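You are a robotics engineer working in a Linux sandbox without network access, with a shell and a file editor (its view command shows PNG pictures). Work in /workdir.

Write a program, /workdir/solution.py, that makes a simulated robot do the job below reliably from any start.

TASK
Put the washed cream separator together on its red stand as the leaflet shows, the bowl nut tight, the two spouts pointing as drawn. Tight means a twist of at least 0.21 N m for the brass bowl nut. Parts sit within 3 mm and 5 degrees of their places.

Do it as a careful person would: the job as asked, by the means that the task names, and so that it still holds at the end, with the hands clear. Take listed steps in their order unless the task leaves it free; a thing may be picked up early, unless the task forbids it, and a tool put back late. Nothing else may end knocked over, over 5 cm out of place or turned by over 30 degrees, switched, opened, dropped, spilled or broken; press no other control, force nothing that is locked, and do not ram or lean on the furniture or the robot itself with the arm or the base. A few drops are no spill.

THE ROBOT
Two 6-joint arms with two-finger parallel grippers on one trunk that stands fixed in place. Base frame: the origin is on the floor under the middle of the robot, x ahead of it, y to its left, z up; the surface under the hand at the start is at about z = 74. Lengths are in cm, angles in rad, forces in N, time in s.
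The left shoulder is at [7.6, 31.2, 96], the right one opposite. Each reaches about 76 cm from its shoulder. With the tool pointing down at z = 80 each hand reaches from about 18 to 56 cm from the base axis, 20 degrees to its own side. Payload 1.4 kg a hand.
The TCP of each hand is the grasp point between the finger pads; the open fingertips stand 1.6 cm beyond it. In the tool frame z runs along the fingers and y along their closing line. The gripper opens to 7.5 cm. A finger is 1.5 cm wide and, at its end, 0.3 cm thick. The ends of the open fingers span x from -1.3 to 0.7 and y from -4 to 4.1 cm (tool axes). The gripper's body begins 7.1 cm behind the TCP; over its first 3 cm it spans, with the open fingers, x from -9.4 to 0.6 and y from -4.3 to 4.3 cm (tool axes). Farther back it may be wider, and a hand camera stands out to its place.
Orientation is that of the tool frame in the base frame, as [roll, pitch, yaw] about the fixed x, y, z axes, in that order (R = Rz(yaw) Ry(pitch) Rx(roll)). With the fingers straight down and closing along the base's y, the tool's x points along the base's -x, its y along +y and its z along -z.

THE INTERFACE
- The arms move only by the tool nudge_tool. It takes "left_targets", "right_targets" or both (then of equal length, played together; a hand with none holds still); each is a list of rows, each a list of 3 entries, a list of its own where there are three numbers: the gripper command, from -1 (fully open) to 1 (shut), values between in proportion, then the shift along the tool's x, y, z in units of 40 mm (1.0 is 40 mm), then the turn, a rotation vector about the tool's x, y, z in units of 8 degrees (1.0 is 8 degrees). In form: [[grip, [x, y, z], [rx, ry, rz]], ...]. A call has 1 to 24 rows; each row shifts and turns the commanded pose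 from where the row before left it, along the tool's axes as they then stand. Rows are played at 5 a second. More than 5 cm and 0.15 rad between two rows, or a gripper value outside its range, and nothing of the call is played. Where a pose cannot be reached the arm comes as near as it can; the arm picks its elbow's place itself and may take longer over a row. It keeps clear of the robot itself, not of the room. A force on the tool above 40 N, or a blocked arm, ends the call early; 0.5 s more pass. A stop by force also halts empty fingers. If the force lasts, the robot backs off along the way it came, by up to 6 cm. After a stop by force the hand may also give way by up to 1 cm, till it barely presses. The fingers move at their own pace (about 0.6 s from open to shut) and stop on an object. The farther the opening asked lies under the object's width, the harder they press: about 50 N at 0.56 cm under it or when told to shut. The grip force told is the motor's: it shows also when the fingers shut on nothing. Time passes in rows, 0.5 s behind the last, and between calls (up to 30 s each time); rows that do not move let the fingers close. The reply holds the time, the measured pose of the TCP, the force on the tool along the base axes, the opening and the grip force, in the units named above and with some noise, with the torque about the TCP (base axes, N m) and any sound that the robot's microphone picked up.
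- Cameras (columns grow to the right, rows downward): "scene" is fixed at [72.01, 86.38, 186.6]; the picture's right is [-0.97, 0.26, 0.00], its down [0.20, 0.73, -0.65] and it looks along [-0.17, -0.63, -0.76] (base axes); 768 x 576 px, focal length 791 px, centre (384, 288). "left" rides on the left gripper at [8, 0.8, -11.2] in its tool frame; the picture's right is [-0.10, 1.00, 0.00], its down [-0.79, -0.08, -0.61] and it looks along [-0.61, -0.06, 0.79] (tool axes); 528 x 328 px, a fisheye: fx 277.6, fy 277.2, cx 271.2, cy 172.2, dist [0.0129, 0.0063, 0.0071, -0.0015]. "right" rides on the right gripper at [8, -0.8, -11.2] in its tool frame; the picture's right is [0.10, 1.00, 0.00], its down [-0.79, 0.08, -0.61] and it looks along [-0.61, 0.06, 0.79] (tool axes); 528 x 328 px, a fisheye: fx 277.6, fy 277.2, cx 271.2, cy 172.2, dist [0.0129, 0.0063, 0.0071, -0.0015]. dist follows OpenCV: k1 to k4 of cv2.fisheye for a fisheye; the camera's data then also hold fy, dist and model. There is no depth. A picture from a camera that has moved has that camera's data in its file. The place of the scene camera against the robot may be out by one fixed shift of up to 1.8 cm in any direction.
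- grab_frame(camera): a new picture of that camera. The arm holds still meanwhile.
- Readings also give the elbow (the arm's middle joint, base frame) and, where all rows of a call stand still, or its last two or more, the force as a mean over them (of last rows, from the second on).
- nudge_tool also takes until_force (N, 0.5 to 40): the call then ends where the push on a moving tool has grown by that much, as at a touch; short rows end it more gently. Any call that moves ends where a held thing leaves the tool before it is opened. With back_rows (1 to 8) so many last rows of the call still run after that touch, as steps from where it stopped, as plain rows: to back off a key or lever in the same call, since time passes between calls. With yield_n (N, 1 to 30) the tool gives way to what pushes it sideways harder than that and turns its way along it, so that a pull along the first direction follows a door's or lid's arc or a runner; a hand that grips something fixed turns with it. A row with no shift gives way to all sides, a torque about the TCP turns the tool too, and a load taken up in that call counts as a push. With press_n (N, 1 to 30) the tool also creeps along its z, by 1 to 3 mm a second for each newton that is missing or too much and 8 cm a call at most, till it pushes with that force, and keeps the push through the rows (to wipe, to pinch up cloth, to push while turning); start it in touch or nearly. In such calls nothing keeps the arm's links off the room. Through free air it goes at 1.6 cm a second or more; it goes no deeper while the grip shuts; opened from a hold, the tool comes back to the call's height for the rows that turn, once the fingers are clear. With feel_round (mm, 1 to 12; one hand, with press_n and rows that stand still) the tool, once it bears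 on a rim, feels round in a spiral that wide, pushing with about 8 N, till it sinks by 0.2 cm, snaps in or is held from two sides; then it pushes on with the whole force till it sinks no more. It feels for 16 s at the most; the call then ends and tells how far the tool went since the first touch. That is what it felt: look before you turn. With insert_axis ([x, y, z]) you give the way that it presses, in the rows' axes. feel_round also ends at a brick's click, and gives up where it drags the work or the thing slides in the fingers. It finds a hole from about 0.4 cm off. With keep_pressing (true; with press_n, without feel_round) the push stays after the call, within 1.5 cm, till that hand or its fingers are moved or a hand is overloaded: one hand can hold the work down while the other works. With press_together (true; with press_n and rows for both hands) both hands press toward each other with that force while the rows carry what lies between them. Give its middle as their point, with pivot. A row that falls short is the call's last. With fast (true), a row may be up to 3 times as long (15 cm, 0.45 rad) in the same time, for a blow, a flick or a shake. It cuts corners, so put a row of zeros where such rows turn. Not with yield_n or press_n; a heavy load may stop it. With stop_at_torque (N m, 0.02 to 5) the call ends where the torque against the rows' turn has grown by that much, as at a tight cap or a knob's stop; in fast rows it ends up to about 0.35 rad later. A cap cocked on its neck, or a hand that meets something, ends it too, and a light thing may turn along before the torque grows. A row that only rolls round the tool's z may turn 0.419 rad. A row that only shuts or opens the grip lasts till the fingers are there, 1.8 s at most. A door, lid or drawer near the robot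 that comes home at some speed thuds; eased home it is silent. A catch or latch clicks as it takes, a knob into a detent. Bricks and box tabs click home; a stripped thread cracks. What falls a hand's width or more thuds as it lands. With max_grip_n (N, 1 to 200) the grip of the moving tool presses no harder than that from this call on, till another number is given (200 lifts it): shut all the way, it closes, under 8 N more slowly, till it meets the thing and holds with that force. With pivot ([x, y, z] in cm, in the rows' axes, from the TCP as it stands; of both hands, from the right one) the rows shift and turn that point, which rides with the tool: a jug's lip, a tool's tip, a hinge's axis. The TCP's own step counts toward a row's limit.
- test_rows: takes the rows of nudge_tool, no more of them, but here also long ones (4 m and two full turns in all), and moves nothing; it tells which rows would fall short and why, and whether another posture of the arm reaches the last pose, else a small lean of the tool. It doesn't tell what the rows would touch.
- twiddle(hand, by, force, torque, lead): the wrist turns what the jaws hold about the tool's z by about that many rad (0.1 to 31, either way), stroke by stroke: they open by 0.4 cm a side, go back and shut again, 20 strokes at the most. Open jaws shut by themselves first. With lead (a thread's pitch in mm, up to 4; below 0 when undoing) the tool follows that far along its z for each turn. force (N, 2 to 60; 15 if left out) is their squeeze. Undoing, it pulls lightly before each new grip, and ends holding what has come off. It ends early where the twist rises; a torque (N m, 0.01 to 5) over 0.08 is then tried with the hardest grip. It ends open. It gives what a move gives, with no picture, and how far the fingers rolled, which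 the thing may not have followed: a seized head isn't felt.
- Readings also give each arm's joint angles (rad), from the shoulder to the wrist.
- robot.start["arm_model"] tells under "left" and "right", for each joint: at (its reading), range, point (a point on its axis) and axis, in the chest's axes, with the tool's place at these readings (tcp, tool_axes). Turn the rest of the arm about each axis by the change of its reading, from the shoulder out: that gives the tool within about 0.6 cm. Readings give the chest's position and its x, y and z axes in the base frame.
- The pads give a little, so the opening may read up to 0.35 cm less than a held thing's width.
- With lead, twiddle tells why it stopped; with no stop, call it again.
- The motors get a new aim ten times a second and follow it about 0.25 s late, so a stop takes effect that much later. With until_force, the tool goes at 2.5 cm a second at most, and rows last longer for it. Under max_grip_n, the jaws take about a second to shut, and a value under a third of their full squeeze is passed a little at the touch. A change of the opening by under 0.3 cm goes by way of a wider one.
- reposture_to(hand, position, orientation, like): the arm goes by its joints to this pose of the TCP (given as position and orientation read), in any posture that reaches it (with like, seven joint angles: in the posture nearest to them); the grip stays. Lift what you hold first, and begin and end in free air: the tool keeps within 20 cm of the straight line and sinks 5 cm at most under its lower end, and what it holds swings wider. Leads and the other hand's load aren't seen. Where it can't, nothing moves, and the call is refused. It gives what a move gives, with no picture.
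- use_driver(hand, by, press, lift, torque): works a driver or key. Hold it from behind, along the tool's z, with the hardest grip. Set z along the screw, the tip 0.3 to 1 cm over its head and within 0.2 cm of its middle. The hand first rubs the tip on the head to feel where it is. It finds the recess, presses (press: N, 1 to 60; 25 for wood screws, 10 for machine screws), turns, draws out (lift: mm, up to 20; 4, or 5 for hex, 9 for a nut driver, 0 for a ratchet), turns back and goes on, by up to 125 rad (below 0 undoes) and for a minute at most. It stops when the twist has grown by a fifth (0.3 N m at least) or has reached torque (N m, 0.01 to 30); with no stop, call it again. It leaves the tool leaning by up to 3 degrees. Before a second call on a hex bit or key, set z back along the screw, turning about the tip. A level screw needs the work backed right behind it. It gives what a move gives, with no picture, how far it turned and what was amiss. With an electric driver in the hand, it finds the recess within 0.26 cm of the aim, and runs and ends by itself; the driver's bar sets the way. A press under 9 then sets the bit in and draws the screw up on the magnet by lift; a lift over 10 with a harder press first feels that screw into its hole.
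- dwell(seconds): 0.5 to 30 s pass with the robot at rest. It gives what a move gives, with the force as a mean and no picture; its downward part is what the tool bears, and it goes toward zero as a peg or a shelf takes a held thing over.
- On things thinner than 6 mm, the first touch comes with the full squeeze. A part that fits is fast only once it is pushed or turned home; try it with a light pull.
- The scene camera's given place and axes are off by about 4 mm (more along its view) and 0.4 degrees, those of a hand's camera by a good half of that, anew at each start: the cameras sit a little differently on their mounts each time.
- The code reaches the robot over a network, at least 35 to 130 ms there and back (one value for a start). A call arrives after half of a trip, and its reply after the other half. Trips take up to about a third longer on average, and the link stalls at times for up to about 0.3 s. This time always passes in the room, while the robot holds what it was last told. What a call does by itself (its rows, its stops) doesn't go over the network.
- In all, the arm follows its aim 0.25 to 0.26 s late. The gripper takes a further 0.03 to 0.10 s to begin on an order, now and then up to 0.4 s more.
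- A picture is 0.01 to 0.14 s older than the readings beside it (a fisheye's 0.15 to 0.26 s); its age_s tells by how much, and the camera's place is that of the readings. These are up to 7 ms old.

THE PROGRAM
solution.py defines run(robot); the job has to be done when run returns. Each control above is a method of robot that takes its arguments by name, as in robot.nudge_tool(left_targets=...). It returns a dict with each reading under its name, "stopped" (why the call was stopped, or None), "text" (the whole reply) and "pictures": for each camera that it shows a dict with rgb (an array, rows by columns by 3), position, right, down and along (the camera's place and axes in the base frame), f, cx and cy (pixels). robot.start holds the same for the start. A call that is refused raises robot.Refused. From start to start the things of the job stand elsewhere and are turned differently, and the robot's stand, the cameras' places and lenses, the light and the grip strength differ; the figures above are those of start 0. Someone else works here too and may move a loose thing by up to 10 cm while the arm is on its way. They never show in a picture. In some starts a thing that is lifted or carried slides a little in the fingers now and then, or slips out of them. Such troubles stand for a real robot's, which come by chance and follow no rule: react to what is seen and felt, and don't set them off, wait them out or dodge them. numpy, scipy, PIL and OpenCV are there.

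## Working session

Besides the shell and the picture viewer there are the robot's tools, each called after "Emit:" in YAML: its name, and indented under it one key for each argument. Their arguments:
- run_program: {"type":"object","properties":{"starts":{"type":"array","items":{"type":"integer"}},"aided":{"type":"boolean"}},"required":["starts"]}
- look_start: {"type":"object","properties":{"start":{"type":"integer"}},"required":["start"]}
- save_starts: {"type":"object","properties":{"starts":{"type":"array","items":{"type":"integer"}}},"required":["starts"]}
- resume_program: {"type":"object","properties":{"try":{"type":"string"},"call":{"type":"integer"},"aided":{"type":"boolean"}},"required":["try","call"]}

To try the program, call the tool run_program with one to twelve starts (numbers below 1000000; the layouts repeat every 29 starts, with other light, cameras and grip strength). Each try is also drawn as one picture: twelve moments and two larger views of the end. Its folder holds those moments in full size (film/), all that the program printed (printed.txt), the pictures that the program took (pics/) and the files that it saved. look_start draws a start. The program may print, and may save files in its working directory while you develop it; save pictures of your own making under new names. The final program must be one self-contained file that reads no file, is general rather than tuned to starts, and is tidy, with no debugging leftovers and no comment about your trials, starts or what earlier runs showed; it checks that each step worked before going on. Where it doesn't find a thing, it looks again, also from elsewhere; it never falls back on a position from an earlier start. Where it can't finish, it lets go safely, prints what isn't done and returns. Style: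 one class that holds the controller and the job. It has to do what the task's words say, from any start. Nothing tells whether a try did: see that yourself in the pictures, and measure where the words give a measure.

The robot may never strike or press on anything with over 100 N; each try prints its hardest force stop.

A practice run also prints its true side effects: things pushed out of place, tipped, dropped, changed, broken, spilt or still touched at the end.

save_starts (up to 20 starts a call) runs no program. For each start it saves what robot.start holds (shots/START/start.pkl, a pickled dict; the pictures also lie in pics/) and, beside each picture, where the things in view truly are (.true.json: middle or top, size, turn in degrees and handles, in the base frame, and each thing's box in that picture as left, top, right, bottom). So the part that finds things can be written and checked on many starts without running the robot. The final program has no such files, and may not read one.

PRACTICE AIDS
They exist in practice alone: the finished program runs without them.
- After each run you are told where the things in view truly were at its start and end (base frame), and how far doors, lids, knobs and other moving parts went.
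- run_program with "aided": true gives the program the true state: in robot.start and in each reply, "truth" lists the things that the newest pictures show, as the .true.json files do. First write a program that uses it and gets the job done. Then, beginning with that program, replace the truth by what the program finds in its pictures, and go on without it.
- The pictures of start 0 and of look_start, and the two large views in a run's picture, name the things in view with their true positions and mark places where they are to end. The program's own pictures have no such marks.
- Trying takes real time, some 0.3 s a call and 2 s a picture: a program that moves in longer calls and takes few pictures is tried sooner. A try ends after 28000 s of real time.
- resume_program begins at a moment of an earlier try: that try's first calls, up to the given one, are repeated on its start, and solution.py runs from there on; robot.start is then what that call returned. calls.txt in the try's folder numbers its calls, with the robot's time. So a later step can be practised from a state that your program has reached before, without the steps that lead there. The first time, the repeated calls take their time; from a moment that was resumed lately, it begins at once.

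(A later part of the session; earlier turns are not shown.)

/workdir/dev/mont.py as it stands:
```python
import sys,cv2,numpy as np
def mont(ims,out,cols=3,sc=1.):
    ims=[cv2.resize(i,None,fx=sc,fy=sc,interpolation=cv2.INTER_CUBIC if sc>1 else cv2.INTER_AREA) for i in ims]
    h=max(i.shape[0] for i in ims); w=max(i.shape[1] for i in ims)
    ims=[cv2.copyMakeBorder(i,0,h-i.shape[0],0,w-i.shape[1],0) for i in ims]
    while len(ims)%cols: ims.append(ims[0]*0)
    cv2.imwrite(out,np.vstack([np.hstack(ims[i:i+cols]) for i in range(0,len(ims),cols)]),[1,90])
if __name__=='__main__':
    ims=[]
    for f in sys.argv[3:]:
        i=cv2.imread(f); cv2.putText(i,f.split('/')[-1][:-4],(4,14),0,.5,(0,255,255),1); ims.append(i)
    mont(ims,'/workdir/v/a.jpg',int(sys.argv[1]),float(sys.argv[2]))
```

```bash
cd /workdir; cat src/f_*.py; cat dev/exp.py dev/lib.py dev/mk.py dev/k5.py
```

```text
    # ------------------------------------------------------------ moving

    def play(self, hand, rows, **guards):
        """Plays rows; True if all of them ran."""
        arm = self.arms[hand]
        for first in range(0, len(rows), 24):
            try:
                self.readings = self.robot.nudge_tool(**{hand + "_targets": rows[first:first + 24]}, **guards)
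            except self.robot.Refused as refusal:
                raise Unfinished(f"a move was refused ({refusal})") from refusal
            short = any(words in self.readings["text"] for words in ("out of reach", "would meet"))
            if self.readings["stopped"] or short:
                arm.aim, arm.lead = self.reading(hand), np.zeros(6)
                if arm.held and "left the tool" in self.readings["text"]:
                    arm.emptied = True
                    raise Mishap(f"the {arm.held.kind} has slipped out of the fingers")
                return False
        return True

    def move(self, hand, *legs, pace=3.0, rest=1, lead="none", **guards):
        """Takes the tool along these legs at pace cm a row; a single pose is reached in a straight line.

        The soft arm trails its command. lead says how far the command is to stay ahead of it:
        "none", "same" as in the last move, or "now" for as far as it is at present.
        """
        arm = self.arms[hand]
        start, rows = self.tool(hand, arm.aim), []
        if lead != "same":
            arm.lead = step_between(self.tool(hand), start) * (lead == "now")
        for leg in legs:
            path = line(start, stepped(leg, arm.lead)) if leg.ndim == 2 else stepped(leg, arm.lead)
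            steps = step_between(path[:-1], path[1:])
            offsets = joints_for(hand, path)[0] - self.joints(hand, path)[0]
            # The arm's error follows a change of posture slowly, so such a change gets more rows.
            effort = np.max([np.abs(np.diff(offsets, axis=0)).max(1) / 0.016,
                             norm(steps[:, :3]) / pace,
                             norm(steps[:, 3:]) / 0.12 + 1e-4], 0)
            effort = np.r_[0, np.cumsum(effort)]
            marks = np.interp(np.linspace(0, effort[-1], int(effort[-1] + 2))[1:], effort, np.arange(len(path)))
            index = np.minimum(marks.astype(int), len(steps) - 1)
            poses = stepped(path[index], (marks - index)[:, None] * steps[index])
            for aim in arm_chain(hand, self.joints(hand, poses)[0])[0]:
                row = step_between(np.eye(4), inverse(arm.aim) @ aim)
                parts = int(max(norm(row[:3]) / 4.8, norm(row[3:]) / 0.145)) + 1
                for aim in stepped(arm.aim, np.linspace(0, 1, parts + 1)[1:, None] * step_between(arm.aim, aim)):
                    row = step_between(np.eye(4), inverse(arm.aim) @ aim)
                    rows.append([arm.grip, (row[:3] / 4).tolist(), (row[3:] / (8 * DEG)).tolist()])
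                    arm.aim = aim
            start = path[-1]
        return self.play(hand, rows + [[arm.grip, [0, 0, 0], [0, 0, 0]]] * rest, **guards)

    def miss(self, hand, goal):
        return step_between(self.tool(hand), goal)

    def settle(self, hand, goal, tolerance=0.07, rounds=4):
        """Corrects the tool's pose until it is this close to the goal, unless that makes it worse."""
        before = np.inf
        for _ in range(rounds):
            miss = norm(self.miss(hand, goal) * [1, 1, 0.5, 4, 4, 2])
            if miss < tolerance or miss > 1.5 * before + 0.3:
                return
            self.move(hand, goal, pace=0.5, lead="now")
            before = miss

    def push(self, hand, shift, **guards):
        """Shifts the command by a little, wherever the tool is."""
        arm = self.arms[hand]
        row = [arm.grip, (shift @ arm.aim[:3, :3] / 12).tolist(), [0, 0, 0]]
        arm.aim = pose(shift) @ arm.aim
        self.play(hand, [row] * 3, **guards)

    def travel(self, hand, goal, rest=2):
        """Takes the tool round all known obstacles to the goal."""
        for _ in range(3):
            if self.move(hand, *self.route(hand, self.tool(hand, self.arms[hand].aim), goal).legs, rest=rest):
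                return
            if self.readings["stopped"]:
                break
        raise Mishap(f"the {hand} arm stopped on its way")

    def open_to(self, hand, width):
        self.arms[hand].grip = float(np.clip(1 - width / 3.75, -1, 1))
        self.play(hand, [[self.arms[hand].grip, [0, 0, 0], [0, 0, 0]]])

    def shut(self, hand, force):
        self.arms[hand].grip = 1.0
        self.play(hand, [[1.0, [0, 0, 0], [0, 0, 0]]] * 2, max_grip_n=force)

    def around(self, hand, swing, reach, height, tilt):
        """A tool pose in the arm's own plane; swing counts outward from straight ahead."""
        place = arm_base(hand) * [1, 1, 0] + reach * heading(swing * SIDE[hand]) + height * UP
        return pose(place, tool_axes(swing * SIDE[hand], tilt))

    def park(self, hand):
        goal = self.around(hand, 65 * DEG, 26, 100, 8 * DEG)
        if norm(self.miss(hand, goal)[:3]) > 4:
            self.arms[hand].grip = -1.0
            self.travel(hand, goal)

import pickle, time, base64, os, sys, traceback, resource
CAP=2700
np.set_printoptions(suppress=True,linewidth=220,precision=2)
NAMES={'bowl base':'base','black sealing ring':'ring','disc holder':'holder','bowl hood':'hood','white milk spout':'white spout','yellow cream spout':'yellow spout','blue float chamber':'chamber','orange float':'float','milk tank':'tank','brass bowl nut':'nut','black tank stopper':'plug'}
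def truth_list(T):
    out=[]
    for t in (T['things'] if isinstance(T,dict) else T):
        if 'foot_top_z' not in t or 'yaw' not in t or 'centre' not in t: continue
        p=np.array(t['centre'][:2]+t['foot_top_z'][:1]); a=np.radians(t['yaw'])
        if 'spout' in t['name']: p-=2.85*heading(a)
        out.append((NAMES.get(t['name'],t['name']),p,a,t))
    return out
TR=open('trace.txt','w',buffering=1)
def T(*a): _print(*a,file=TR)
import builtins; _print=builtins.print
def print(*a,**k):
    _print(*a,**k)
    if TR is not sys.stdout: T('PRINT',*a)
def f2(v,n=2): return '('+' '.join(f'{x:.{n}f}' for x in np.ravel(v))+')'
class Rec:
    def __init__(s,r): s.r=r; s.start=r.start; s.count=0; s.f=open('log.pkl','wb'); pickle.dump(('start',{},r.start,None),s.f); s.Refused=r.Refused; s.A=None; s.n0=0; s.truth=[]; s.views=[]
    def __getattr__(s,n):
        def f(**k):
            snap=s.A.snap() if n=='grab_frame' and s.A else None
            r=getattr(s.r,n)(**k); pickle.dump((n,k,r,snap),s.f); s.f.flush(); s.count+=1
            if r.get('time_s',0)>CAP: raise SystemError('time cap')
            if n=='grab_frame': s.truth=truth_list(r.get('truth',[]))
            return r
        return f
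def _slim(o):
    return Record(**{k:v for k,v in vars(o).items() if k!='shape'})
class P_(pickle.Pickler):
    def persistent_id(s,o):
        if isinstance(o,Record) and hasattr(o,'gaps'):
            for k,v in SHAPES.items():
                if v is o: return ('S',k)
            for k,v in RESTS.items():
                if v is o: return ('R',k)
class U_(pickle.Unpickler):
    def persistent_load(s,i): return (SHAPES if i[0]=='S' else RESTS)[i[1]]
def unsnap(b,robot=None,cls=None):
    import io; cls=cls or Exp; A=cls.__new__(cls); A.__dict__.update(U_(io.BytesIO(b)).load()); A.robot=robot; return A
class Exp(Assembler):
    def snap(s):
        import io; b=io.BytesIO(); P_(b).dump({k:v for k,v in s.__dict__.items() if k not in('robot','readings')}|{'readings':{k:v for k,v in s.readings.items() if k!='pictures'}}); return b.getvalue()
    def n(s): return s.robot.n0+s.robot.count
    def ckpt(s,tag): open(f'ck_{tag}_{s.n()}.pkl','wb').write(s.snap()); T('CK',tag,s.n())
    def true_of(s,t):
        p=s.thing_pose(t)[:3,3]; c=[x for x in s.robot.truth if x[0]==t.kind]
        return min(c,key=lambda x:np.linalg.norm(x[1]-p)) if c else None
    def versus(s,t):
        F=s.thing_pose(t); x=s.true_of(t); o=f'{t.kind}{f2(F[:3,3])}'
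        if lean(F)>.001: o+=f' lean{lean(F)/DEG:.1f}'
        if t.kind in('stand',*PIPES): o+=f' yaw{azimuth(F[:3,0])/DEG:.1f}±{t.yaw_doubt/DEG:.1f}'
        if x: o+=f' TRUE{f2(x[1]-F[:3,3])} tilt{x[3]["tilt"]}'+(f' yaw{x[3]["yaw"]}' if t.kind in (*PIPES,'nut') else '')
        if t.kind=='nut': o+=''.join(f' base{f2(b[1],1)} t{b[3]["tilt"]} y{b[3]["yaw"]}' for b in s.robot.truth if b[0]=='base')
        return o
    def note(s,h): 
        r=s.readings; return f"F{f2(r[h+'_wrist_force'],0)} Tz{r[h+'_ft_torque'][2]}/{r[OTHER[h]+'_ft_torque'][2]} w{r[h+'_width']} g{r[h+'_grip_force']} "+' '.join(l[:150] for l in r['text'].split('\n') if not l.startswith(('left_','right_','chest','time','left j','right j','stops so','truth','left j','right j')))
    def move(s,h,*legs,**k):
        ok=super().move(h,*legs,**k); g=legs[-1] if legs[-1].ndim==2 else legs[-1][-1]; e=s.miss(h,g)
        T(s.n(),' ',h[0],sys._getframe(1).f_code.co_name,f2(g[:3,3],1),'miss',f2(e[:3]),f2(e[3:]/DEG,1),s.note(h)); return ok
    def shut(s,h,f): super().shut(h,f); T(s.n(),' ',h[0],'shut',s.note(h))
    def open_to(s,h,w): super().open_to(h,w); T(s.n(),' ',h[0],'open',s.note(h))
    def route(s,h,a,b):
        t=time.time(); r=super().route(h,a,b); T('    route risk %.2f legs %d top %.0f %.1fs'%(r.risk,len(r.legs),max(l[:,2,3].max() for l in r.legs),time.time()-t)); return r
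    def plan(s,t,target):
        t0=time.time(); p=super().plan(t,target)
        if p.cost<1e9 and not getattr(s,'quiet',0): T('PLAN',t.kind,p.hand,'cost %.2f tilt %.0f askew %.0f floor %.1f'%(p.cost,np.arccos(-p.grip[2,2])/DEG,wrap(p.bearing-azimuth(s.place(t)-arm_base(p.hand)))/DEG,p.way.floor),f2(p.approach[:3,3],1),'%.1fs'%(time.time()-t0))
        return p
    def plan_turning(s,b,n):
        t0=time.time(); p=super().plan_turning(b,n); az=lambda h:azimuth(s.place(b)-arm_base(h)); s.focus=n
        T('TURNPLAN cost %.1f turner %s tilt %.0f from %.0f by %.0f | hold tilt %.0f askew %.0f back %.1f'%(p.cost,p.hand,np.arccos(-p.grip[2,2])/DEG,wrap(p.start-az(p.hand))/DEG,p.stroke/DEG,np.arccos(-p.hold[2,2])/DEG,wrap(bearing_of(p.hold)-az(OTHER[p.hand]))/DEG,np.hypot(*p.hold[:2,3])),'%.1fs'%(time.time()-t0)); return p
    def pick(s,p): s.focus=p.thing; super().pick(p)
    def misfit(s,t,h):
        s.focus=t; n=s.n(); m=super().misfit(t,h); o=s.place(t)-s.place(s.named('stand')[0])
        T('MISFIT',t.kind,m if m is None else '%.2f'%m,f2(o-t.fitted.seat*UP),'lean',f2([lean(v.fits[t.slot.start].pose)/DEG for v in s.robot.views[n-s.n():] if seen(v,t)],1),s.versus(t)); return m
    def lower(s,h,target,aside):
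        r=super().lower(h,target,aside); T('LOWER',target.kind,r,aside); return r
    def pointing_error(s,t):
        e=super().pointing_error(t); st=s.named('stand')[0]
        if t.kind in PIPES: T('POINT %.1f stand %.1f±%.1f'%(e/DEG,st.yaw/DEG,st.yaw_doubt/DEG),s.versus(t))
        return e
    def fit(s,step): T('STEP',step.kind,'t %.0f'%s.readings['time_s']); super().fit(step); s.ckpt(str(LEAFLET.index(step)))
    def plan_relay(s,t,step,later,spots):
        if not spots: return super().plan_relay(t,step,later,spots)
        t0=time.time(); s.quiet=True; later.quiet=True; r=super().plan_relay(t,step,later,spots); s.quiet=False; later.quiet=False
        T('RELAY',t.kind,len(spots),'cost %.1f'%r.cost,f2(r.target.spot,0) if r.cost<1e9 else '','%.0fs'%(time.time()-t0)); return r
    def look(s,c,also=()):
        t0=time.time(); v=super().look(c,also); s.robot.views=s.robot.views[-3:]+[v]; sc=lambda t:('%.2f'%v.fits[t.slot.start].score if v.fits.get(t.slot.start) else '-')
        f=getattr(s,'focus',None)
        T(s.n(),'LOOK',c,'ok',sum(x is True for x in v.found.values()),'lost',[t.kind+sc(t) for t in s.things if seen(v,t) is False],*([seen(v,f),sc(f),s.versus(f)] if f else []))
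        return v
def run(robot):
    R=Rec(robot)
    if CK:
        A=unsnap(base64.b64decode(CK),R); R.n0=CKN; A.readings=robot.start
    else: A=Exp(R)
    R.A=A; t0=time.time()
    try: job(A)
    except Exception: e=traceback.format_exc(); T(e); print(e[-400:])
    finally: R.f.close(); print('calls',A.n(),'real %.0f'%(time.time()-t0),'cpu %.0f'%time.process_time(),'MB',resource.getrusage(0).ru_maxrss//1024)
import pickle,json,glob,sys,time,os
sys.path.insert(0,'/workdir/dev')
from mont import mont
_s=''.join(open(f).read() for f in sorted(glob.glob('/workdir/src/[a-m]_*.py')))+open('/workdir/dev/exp.py').read().replace("open('trace.txt','w',buffering=1)","sys.stdout")
open('/workdir/v/all.py','w').write(_s)
exec(compile(_s,'/workdir/v/all.py','exec'))
def shot_truth(s):
    out=[]
    for f in glob.glob(f'/workdir/shots/{s}/pics/*.true.json'):
        for t in truth_list(json.load(open(f))['things']):
            if not any(o[0]==t[0] and np.linalg.norm(o[1]-t[1])<1 for o in out): out.append(t[:3])
    return out
def overlay(A,view,sc=2,gam=.7,things=None):
    im=cv2.resize((255*(view.rgb[...,::-1]/255.)**gam).astype(np.uint8),None,fx=sc,fy=sc,interpolation=cv2.INTER_CUBIC)
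    for t in things or A.things:
        P,_=A.tracer(view,t)(A.thing_pose(t))
        for u in np.round((project(view,P)+.5)*sc-.5).astype(int): im[u[1],u[0]]=(255,0,255)
    return im
def rundir(run): return glob.glob(f'/workdir/runs/{run}' if '_' in run else f'/workdir/runs/{run}*')[0]
_L={}
def getlog(run):
    if run not in _L:
        _L.clear(); f=open(rundir(run)+'/log.pkl','rb'); L=pickle.load(f)
        if not isinstance(L,list):
            L=[L]
            try:
                while 1: L.append(pickle.load(f))
            except Exception: pass
        _L[run]=L
    return _L[run]
class Fake:
    n0=0; count=0; truth=[]; views=[]
    def __init__(s,r): s.r=r; s.truth=truth_list(r.get('truth',[]))
    def grab_frame(s,camera): return s.r
def at_view(run,i,cls=None):
    n,k,r,snap=getlog(run)[i]; return unsnap(snap,Fake(r),cls or Assembler),k['camera']
def replay_views(run):
    for i,(n,k,r,snap) in enumerate(getlog(run)):
        if n=='grab_frame' and snap: yield (i,*at_view(run,i))
def bright(im,g=.6): return (255*(im[...,::-1]/255.)**g).astype(np.uint8)
import sys,glob,base64
s=''.join(open(f).read() for f in sorted(glob.glob('/workdir/src/[a-m]_*.py')))+open('/workdir/dev/exp.py').read()+open(sys.argv[1]).read()
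if len(sys.argv)>2:
    f=glob.glob(sys.argv[2])[0]; n=int(f[:-4].split('_')[-1]); print(f,'call',n); s+=f"\nCK={base64.b64encode(open(f,'rb').read())!r}\nCKN={n}\n"
else: s+="\nCK=None\n"
open('/workdir/solution.py','w').write(s); compile(s,'s','exec')
def job(A):
    A.run(); A.focus=None; A.look('scene'); st=A.place(A.named('stand')[0])
    for t in A.things: T('END',A.versus(t),f2(A.place(t)-st))
```

```bash
cd /workdir; cat src/g_*.py
```

```text
    # ------------------------------------------------------------ picking up

    def pick(self, plan):
        """Takes a part as planned and lifts it clear."""
        hand, thing, way, arm = plan.hand, plan.thing, plan.way, self.arms[plan.hand]
        clear, yaw = thing.shape.height - way.floor, thing.yaw

        def grasp(height=0.0):
            return pose(self.place(thing) + height * UP, spin(plan.bearing * UP)) @ plan.approach

        self.park(OTHER[hand])
        arm.grip = 1 - way.opening / 3.75
        for _ in range(3):
            self.travel(hand, grasp(clear + 2), rest=3)
            view = self.look(hand)
            if not (seen(view, thing) or thing.fitted):
                self.find_again(view, thing)
                raise Mishap(f"the {thing.kind} is not where it was")
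            if abs(wrap(thing.yaw - yaw)) > 8 * DEG:
                raise Mishap(f"the {thing.kind} points another way than it seemed")
            if norm(self.miss(hand, grasp(clear + 2))[:3]) < 1.2:
                break
        self.move(hand, grasp(clear + 0.4), pace=0.8, lead="now")
        self.settle(hand, grasp(clear + 0.4), tolerance=0.15)
        arrived = self.move(hand, grasp(), pace=0.6, lead="now", until_force=16)
        if arrived:
            self.settle(hand, grasp(), tolerance=0.12, rounds=2)
            self.shut(hand, way.force)
        if not arrived or not -0.45 < self.width(hand) - way.width < 0.28:
            self.open_to(hand, way.opening)
            self.move(hand, grasp(clear + 2), pace=1)
            self.doubt(thing, 0.6, 0.1)
            raise Mishap(f"the fingers missed the {thing.kind}")
        lift = lift_for(thing)
        if not thing.fitted:
            thing.home = self.place(thing).copy()
        self.take_up(hand, thing, way, inverse(plan.grip) @ pose(axes=spin((thing.yaw - plan.bearing) * UP)))
        self.move(hand, raised(self.tool(hand), lift), pace=0.8, rest=3, lead="now")
        self.check_hold(hand)
        if not way.wall and self.thing_pose(thing)[2, 3] < (self.tool(hand) @ arm.grasp)[2, 3] - 1:
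            raise Mishap(f"the {thing.kind} has slid down in the fingers")

    def take_up(self, hand, thing, way, grasp):
        """Notes that the hand now holds this thing, about like this."""
        arm = self.arms[hand]
        arm.held, arm.way, arm.grasp, arm.emptied = thing, way, grasp, False
        self.fade(hand, SLIDE, 0, SLIDE_SPREAD)
        self.assume(thing, None)
        thing.yaw_doubt += 8 * DEG

    def holds(self, hand):
        """Measures how the part lies in the fingers, large ones also from afar; False if it is gone."""
        arm = self.arms[hand]
        if arm.emptied or self.width(hand) < arm.way.width - 1:
            return False
        sightings = [seen(self.look(hand), arm.held)]
        if arm.held.kind in LARGE_PARTS or not sightings[0]:
            sightings.append(seen(self.look("scene"), arm.held))
        arm.hold_seen = any(sightings)
        return arm.hold_seen or not arm.way.wall

    def check_hold(self, hand):
        if not self.holds(hand):
            raise Mishap(f"the {self.arms[hand].held.kind} has slipped out of the fingers")

    # ------------------------------------------------------------ putting down

    def lower(self, hand, target, aside):
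        """Lowers the held part onto its target, passing each narrow place with care; True if it got there."""
        arm = self.arms[hand]
        yaw, floor = self.best_yaw(hand, target)[0], target.seat + target.drop

        def goal(height, offset=np.zeros(3)):
            place = np.r_[self.centre(target)[:2] + aside, TABLE + height] + offset
            return pose(place, spin(yaw * UP)) @ inverse(self.hold(hand))

        for _ in range(3):
            self.travel(hand, goal(target.gates[0] + 2), rest=3)
            self.check_hold(hand)
            if norm(self.miss(hand, goal(target.gates[0] + 2)) * [1, 1, 0.7, 6, 6, 6]) < 1.3:
                break
        if target.carrier and not arm.hold_seen:
            raise Mishap(f"it cannot be seen how the {target.kind} lies in the fingers")
        for gate in target.gates:
            self.move(hand, goal(gate + 0.5), pace=0.5, rest=3, lead="now", until_force=18)
            if gate == target.gates[0] or target.kind in LARGE_PARTS:
                self.check_hold(hand)
            self.settle(hand, goal(gate + 0.35))
        for width in (0.28, 0.45):
            free = (self.move(hand, goal(floor + 0.3), pace=0.4, rest=2, lead="now", until_force=18)
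                    and self.miss(hand, goal(floor + 0.3))[2] > -0.3)
            self.move(hand, goal(floor - 0.1), pace=0.3, rest=3, lead="now" if free else "same", until_force=18)
            if target.snug or self.miss(hand, goal(floor))[2] < -0.25:
                turns = np.linspace(0, 6 * np.pi, 37)
                spiral = width * np.sin(turns / 6)[:, None] * heading(turns)
                self.move(hand, goal(floor - 0.1, spiral), pace=0.12, rest=3, lead="same", until_force=18)
            felt = self.thing_pose(arm.held)[2, 3]
            for thing in self.things:
                self.doubt(thing, 0.08 * bool(thing.fitted and thing.kind in STACKED_PARTS))
            self.check_hold(hand)
            frame = self.thing_pose(arm.held)
            height = max(frame[2, 3], felt - 0.15) - TABLE
            if height < floor + 0.3 and lean(frame) < (1.8 if target.snug and width < 0.4 else 8) * DEG:
                self.settle(hand, goal(floor), tolerance=0.1, rounds=3 * (target.kind in LARGE_PARTS))
                return True
            if height > target.gates[-1] - 0.1:
                break
            self.move(hand, goal(height), pace=0.3)
        return False

    def let_go(self, hand, target):
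        """Opens the fingers, and takes the part to stand at its target."""
        arm = self.arms[hand]
        thing = arm.held
        thing.yaw, thing.yaw_doubt = azimuth(self.thing_pose(thing)[:3, 0]), thing.yaw_doubt + 2 * DEG
        self.open_to(hand, arm.way.opening)
        arm.held = None
        self.assume(thing, target)

    def misfit(self, thing, hand):
        """How far from its seat a fitted part is seen, with 1 as the most that will do; None if it is not seen."""
        step, stand = thing.fitted, self.named("stand")[0]
        self.set_place(thing, self.place(thing), (0.15, 0.15, 0.3), stand)
        thing.wobble = 4 * DEG
        views = [self.look(hand, [thing])]
        if thing.kind in LARGE_PARTS or not seen(views[0], thing):
            views.append(self.look("scene", [thing]))
        views = [view for view in views if seen(view, thing)]
        thing.wobble = 0.0
        if not views:
            return None
        leaning = min(lean(view.fits[thing.slot.start].pose) for view in views)
        for view in views:
            self.examine(view, [thing] if leaning < 3 * DEG and thing.kind in STACKED_PARTS else [])
        aside = level_gap(self.place(thing), self.centre(self.target(step)))
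        misfit = max(leaning / step.sway, (self.place(thing)[2] - self.place(stand)[2] - step.seat) / 0.3,
                     aside / (0.22 if thing.kind in STACKED_PARTS else 0.45))
        return misfit / (2.5 if thing.kind in INNER_PARTS else 1)  # their outlines run into each other

    def inspect(self, thing, hand):
        """Notes whether a fitted part sits right; one without play is then known to be just there."""
        misfit = self.misfit(thing, hand)
        if misfit is not None:
            seated = bool(misfit < 1 + 0.2 * thing.tries)
        else:
            seated = True if thing.guided and thing.kind in INNER_PARTS else None
        if seated and thing.kind not in STACKED_PARTS:
            self.assume(thing, self.target(thing.fitted))
        thing.seated = seated

    def lies_about(self, thing, place):
        """Searches the table round a place for a part that is not seen; True if it is found there."""
        self.forget(thing)
        self.look_near(np.r_[place[:2], TABLE])
        return not self.missing(thing.kind)

    def confirm(self, thing):
        """Whether a fitted part sits right. One not yet seen is looked at from afar, and searched for if it is gone."""
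        for standoff in (12, 20):
            if thing.seated is None:
                self.inspect(thing, self.approach(self.place(thing) + thing.shape.height / 2 * UP, standoff))
        if thing.seated is None:
            if self.lies_about(thing, self.place(thing)) or not thing.guided:
                raise Mishap(f"the {thing.kind} is not seen in its seat")
            self.things.append(thing)
            thing.seated = True
        return thing.seated

    def put(self, hand, target):
        """Brings the held part to its target and lets go; where it is caught, it tries a little to each side."""
        thing = self.arms[hand].held
        for aside in ((0, 0), (0, 0), (0.15, 0), (-0.15, 0), (0, 0.15), (0, -0.15)):
            if self.lower(hand, target, aside):
                self.let_go(hand, target)
                if thing.fitted:
                    thing.guided = True
                    self.inspect(thing, hand)
                    thing.tries += 1
                return self.withdraw(hand, thing, target)
            rise = TABLE + target.gates[0] + 2 - self.thing_pose(thing)[2, 3]
            self.move(hand, raised(self.tool(hand), rise), pace=0.8)
        raise Mishap(f"the {thing.kind} does not go in")

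    def withdraw(self, hand, thing, target):
        """Raises the open hand clear of the part that it has put down."""
        top = TABLE + max(target.gates[0], target.seat + thing.shape.height)
        tips = transform(self.tool(hand), FINGERTIP)[0, 2]
        self.move(hand, raised(self.tool(hand), top + 1.5 - tips), pace=1, rest=3, lead="now")

    def set_down(self, hand, step):
        """Puts the held part out of the hand: back on its rest, or on a free spot of the table."""
        thing = self.arms[hand].held
        spots = [] if thing.kind in RESTS else self.free_spots(thing)
        targets = [self.target(step, spot) for spot in spots or [thing.home]]
        self.put(hand, min(targets, key=lambda target: self.best_yaw(hand, target)[1]))

    def recover(self, step):
        """Frees the hands after a mishap, and looks for a part that has been lost."""
        for hand in HANDS:
            thing = self.arms[hand].held
            if thing and self.holds(hand):
                self.set_down(hand, step)
            elif thing:
                last, target = self.thing_pose(thing)[:3, 3], self.target(step)
                self.let_go(hand, target)
                self.move(hand, raised(self.tool(hand), 3), pace=1)
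                if not self.lies_about(thing, last) and level_gap(last, self.centre(target)) < 3:
                    self.things.append(thing)  # it may have fallen into its seat

    # ------------------------------------------------------------ the bowl nut

    def steady_bowl(self, hand, base, hold):
        """Grips the bowl by the flange of its base, so that it cannot spin on the stand."""
        def grasp(back=0.0):
            return pose(self.place(base)) @ hold @ pose(-back * UP)

        self.arms[hand].grip = -1.0
        self.travel(hand, grasp(6), rest=3)
        self.look(hand)
        self.move(hand, grasp(3.5), pace=0.8, rest=3, lead="now")
        self.look(hand)
        self.settle(hand, grasp(3.5), tolerance=0.1)
        if self.move(hand, grasp(), pace=0.6, lead="now", until_force=18):
            self.settle(hand, grasp(), tolerance=0.15, rounds=1)
        self.shut(hand, FLANGE_GRIP.force)
        if abs(self.width(hand) - FLANGE_GRIP.width) > 0.6:
            raise Mishap("the fingers missed the bowl's flange")
        self.push(hand, -0.5 * UP, until_force=15)

    def nut_rise(self, base, nut):
        """How far the nut still is above the hood."""
        return self.place(nut)[2] - self.place(base)[2] + base.fitted.seat - NUT_HOME

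    def screw(self, plan, base, nut):
        """Turns the nut stroke by stroke until it is down and has taken the twist twice running.

        The bowl can rock on the stand, so the strokes keep to the axis that was seen before the first.
        """
        hand, way, stops, higher = plan.hand, GRIPS["nut"][0], 0, 0.0

        def on_nut(shares, height=0.0):
            turns = plan.start - np.asarray(shares, float)[..., None] * plan.stroke
            return pose(self.place(nut) + (height + higher) * UP, spin(turns * UP)) @ plan.grip

        self.arms[hand].grip = 1 - way.opening / 3.75
        self.travel(hand, on_nut(0, 3), rest=3)
        self.look(hand)
        self.move(hand, on_nut(0), pace=0.6, rest=3, lead="now", until_force=18)
        self.look(hand)
        for _ in range(int(11 * 2 * np.pi / plan.stroke)):
            self.settle(hand, on_nut(0), tolerance=0.2, rounds=1)
            self.shut(hand, NUT_GRIP)
            if not -0.4 < self.width(hand) - way.width < 0.7 or higher > 0.5:
                raise Mishap("the fingers missed the nut")
            if self.width(hand) > way.width + 0.2:  # they are on the hood's neck
                self.open_to(hand, way.opening)
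                higher += 0.15
                continue
            self.move(hand, on_nut(np.linspace(0, 1, 13), -0.2), rest=2, lead="now", stop_at_torque=NUT_TWIST)
            twisted = "torque" in (self.readings["stopped"] or "")
            done = wrap(plan.start - bearing_of(self.tool(hand))) / plan.stroke
            self.open_to(hand, way.opening)
            self.state[nut.slot] -= min(NUT_PITCH * done * plan.stroke / (2 * np.pi), self.nut_rise(base, nut)) * UP
            self.move(hand, on_nut(np.linspace(done, 0, 13)), rest=3)
            stops = stops + 1 if twisted else 0
            if stops >= (2 if self.nut_rise(base, nut) < 0.5 else 4):
                return
        raise Mishap("the nut does not come tight")

    def release_bowl(self, turner, steadier):
        self.open_to(turner, 6)
        self.move(turner, raised(self.tool(turner), 3), pace=1)
        self.park(turner)
        self.push(steadier, 0.5 * UP)
        self.open_to(steadier, 7.5)
        self.move(steadier, self.tool(steadier) @ pose(-6 * UP), pace=0.8, rest=3, lead="now")

    def tighten(self):
        """Screws the nut down with one hand while the other steadies the bowl."""
        base, nut = self.named("base")[0], self.named("nut")[0]
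        for _ in range(3):
            plan = self.plan_turning(base, nut)
            turner, steadier = plan.hand, OTHER[plan.hand]
            try:
                self.park(turner)
                self.steady_bowl(steadier, base, plan.hold)
                self.screw(plan, base, nut)
                tight = True
            except Mishap as mishap:
                print(f"Trying again: {mishap}.")
                tight = False
            self.release_bowl(turner, steadier)
            self.set_place(nut, np.r_[self.place(base)[:2], self.place(nut)[2]], (0.1, 0.1, 0.25), base)
            self.look(steadier)
            if tight and self.nut_rise(base, nut) < 0.35:
                return
        raise Unfinished("the bowl nut could not be tightened")

    # ------------------------------------------------------------ the job

    def carry(self, plan, target):
        if plan.cost > IMPOSSIBLE:
            raise Mishap(f"no hand can reach the {target.kind}")
        try:
            self.pick(plan)
        except Mishap:
            self.failures.append(plan)
            raise
        self.put(plan.hand, target)

    def fetch_early(self):
        """Moves the parts to a better place that the growing separator would bar the way to."""
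        later = self.imagined()
        for step in LEAFLET:
            for thing in later.waiting(step.kind)[:1]:
                cost = later.plan(thing, later.target(step)).cost
                spots = self.free_spots(self.same(thing)) if cost > AWKWARD else []
                relay = self.plan_relay(self.same(thing), step, later, spots)
                if relay.cost < cost - 1:
                    try:
                        self.carry(relay.plan, relay.target)
                    except Mishap as mishap:
                        print(f"Left for later: {mishap}.")
                        self.recover(step)
                later.assume(thing, later.target(step))

    def pointing_error(self, thing):
        """How far a fitted part's pipe is from the way that the leaflet shows."""
        if thing.fitted.turn is None:
            return 0.0
        stand = self.named("stand")[0]
        for marked in (stand, thing):
            for lookout in range(3):
                if marked.yaw_doubt > DEG:
                    self.look(self.approach(self.place(marked) + 4 * UP, 10 + 5 * lookout))
        if max(stand.yaw_doubt, thing.yaw_doubt) > 20 * DEG:
            raise Unfinished(f"it cannot be seen which way the {thing.kind} has to point")
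        return abs(wrap(thing.yaw - stand.yaw - thing.fitted.turn))

    def fit(self, step):
        """Carries out one step of the leaflet, and again as long as the result is not right."""
        for tries in range(9):
            try:
                self.recover(step)
                placed = [thing for thing in self.things if thing.fitted == step]
                if placed and self.confirm(placed[0]) and self.pointing_error(placed[0]) < (1.8 + 0.3 * tries) * DEG:
                    return
                thing, target = (placed or self.loose(step.kind))[0], self.target(step)
                plan = self.plan(thing, target)
                spots = self.free_spots(thing) if plan.cost > AWKWARD and not placed else []
                relay = self.plan_relay(thing, step, self, spots)
                if relay.cost < plan.cost - 1:
                    plan, target = relay.plan, relay.target
                self.carry(plan, target)
            except Mishap as mishap:
                print(f"Trying again: {mishap}.")
        raise Unfinished(f"the {step.kind} could not be fitted")

    def stand_down(self, step):
        """Puts down what is still held and takes both hands clear."""
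        for action in (partial(self.recover, step), *(partial(self.park, hand) for hand in HANDS)):
            try:
                action()
            except (Mishap, Unfinished) as trouble:
                print(f"While clearing away: {trouble}.")

    def run(self):
        steps = list(LEAFLET)
        try:
            self.survey()
            self.fetch_early()
            while steps:
                self.fit(steps[0])
                if steps[0].kind == "nut":
                    self.tighten()
                steps.pop(0)
            print("The cream separator is put together.")
        except (Mishap, Unfinished) as trouble:
            print(f"Stopped: {trouble}. Not done: {', '.join(step.kind for step in steps)}.")
        self.stand_down((steps or LEAFLET)[0])
```

View /workdir/v/a.jpg

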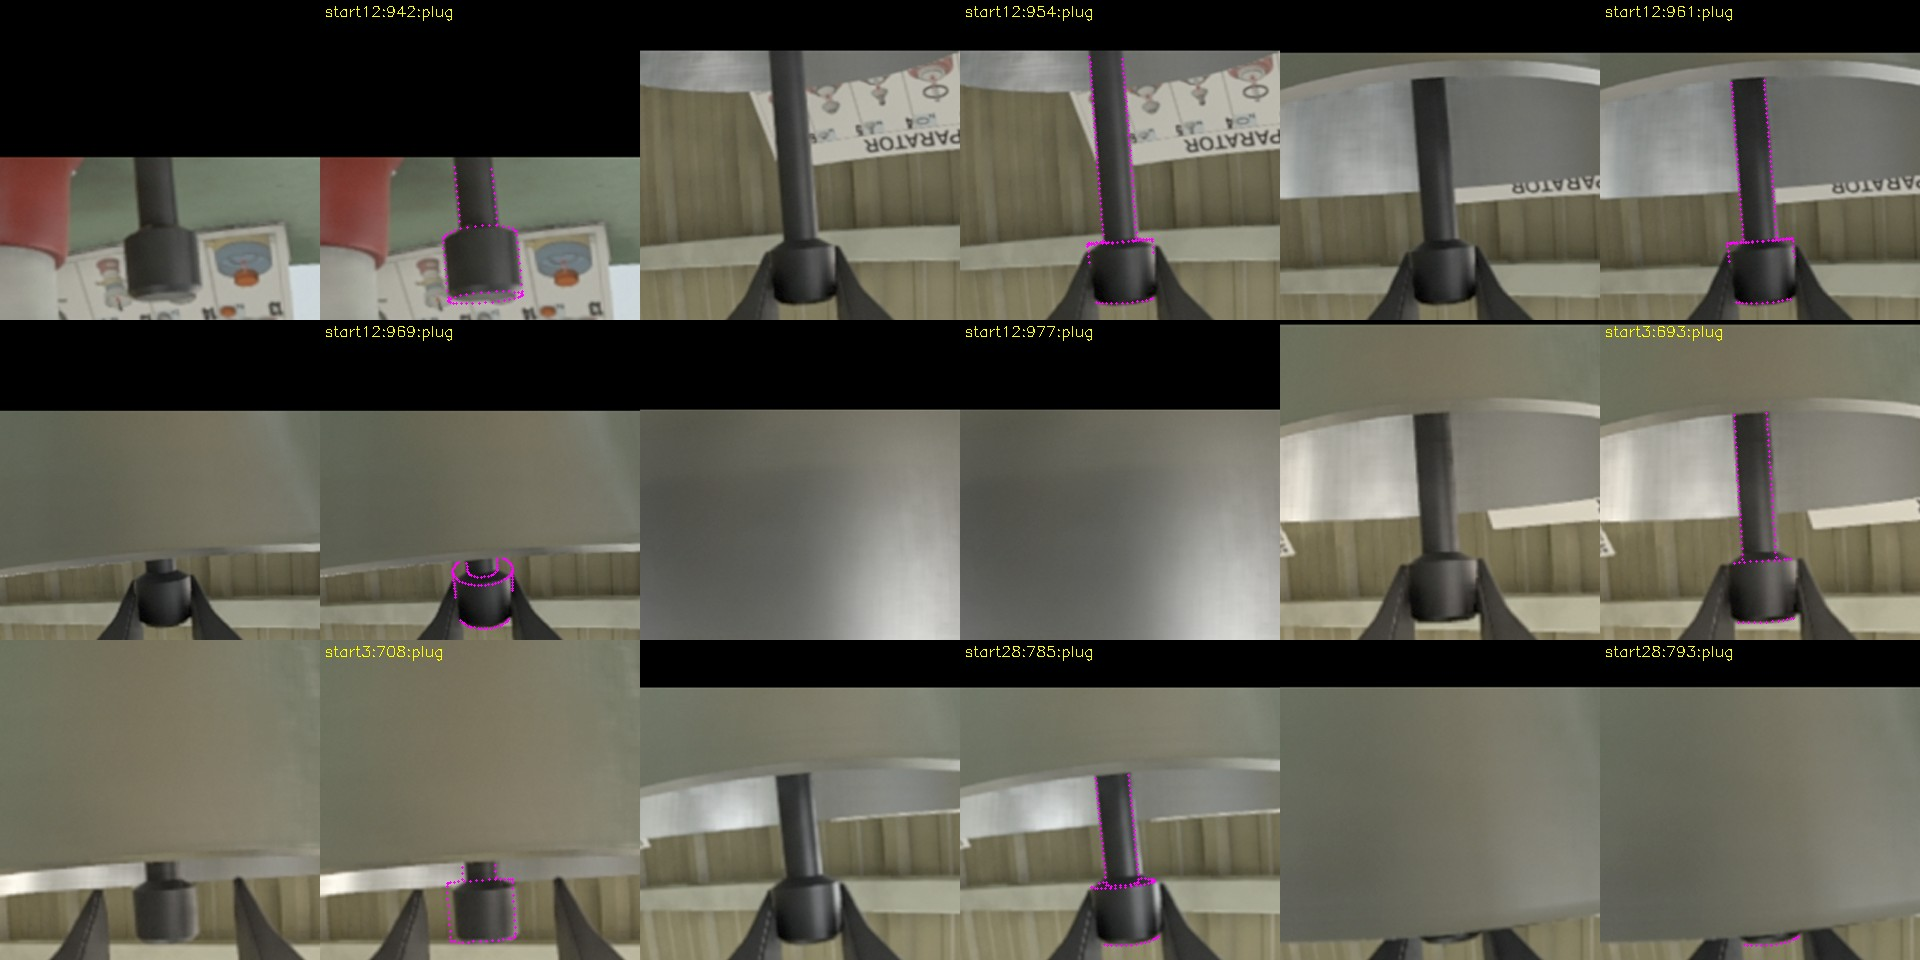

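```bash
cd /workdir; ls runs | tail -15; ls runs/027*_3* | head -30; sed -n '/STEP tank/,$p' runs/027*_3/trace.txt | cut -c1-210 | tail -75
```

```text
026_start28
026_start3
026_start6
027_start0
027_start10
027_start12
027_start13
027_start16
027_start18
027_start20
027_start21
027_start26
027_start28
027_start3
027_start6ls: cannot access 'runs/027*_3*': No such file or directory
sed: can't read runs/027*_3/trace.txt: No such file or directory
```

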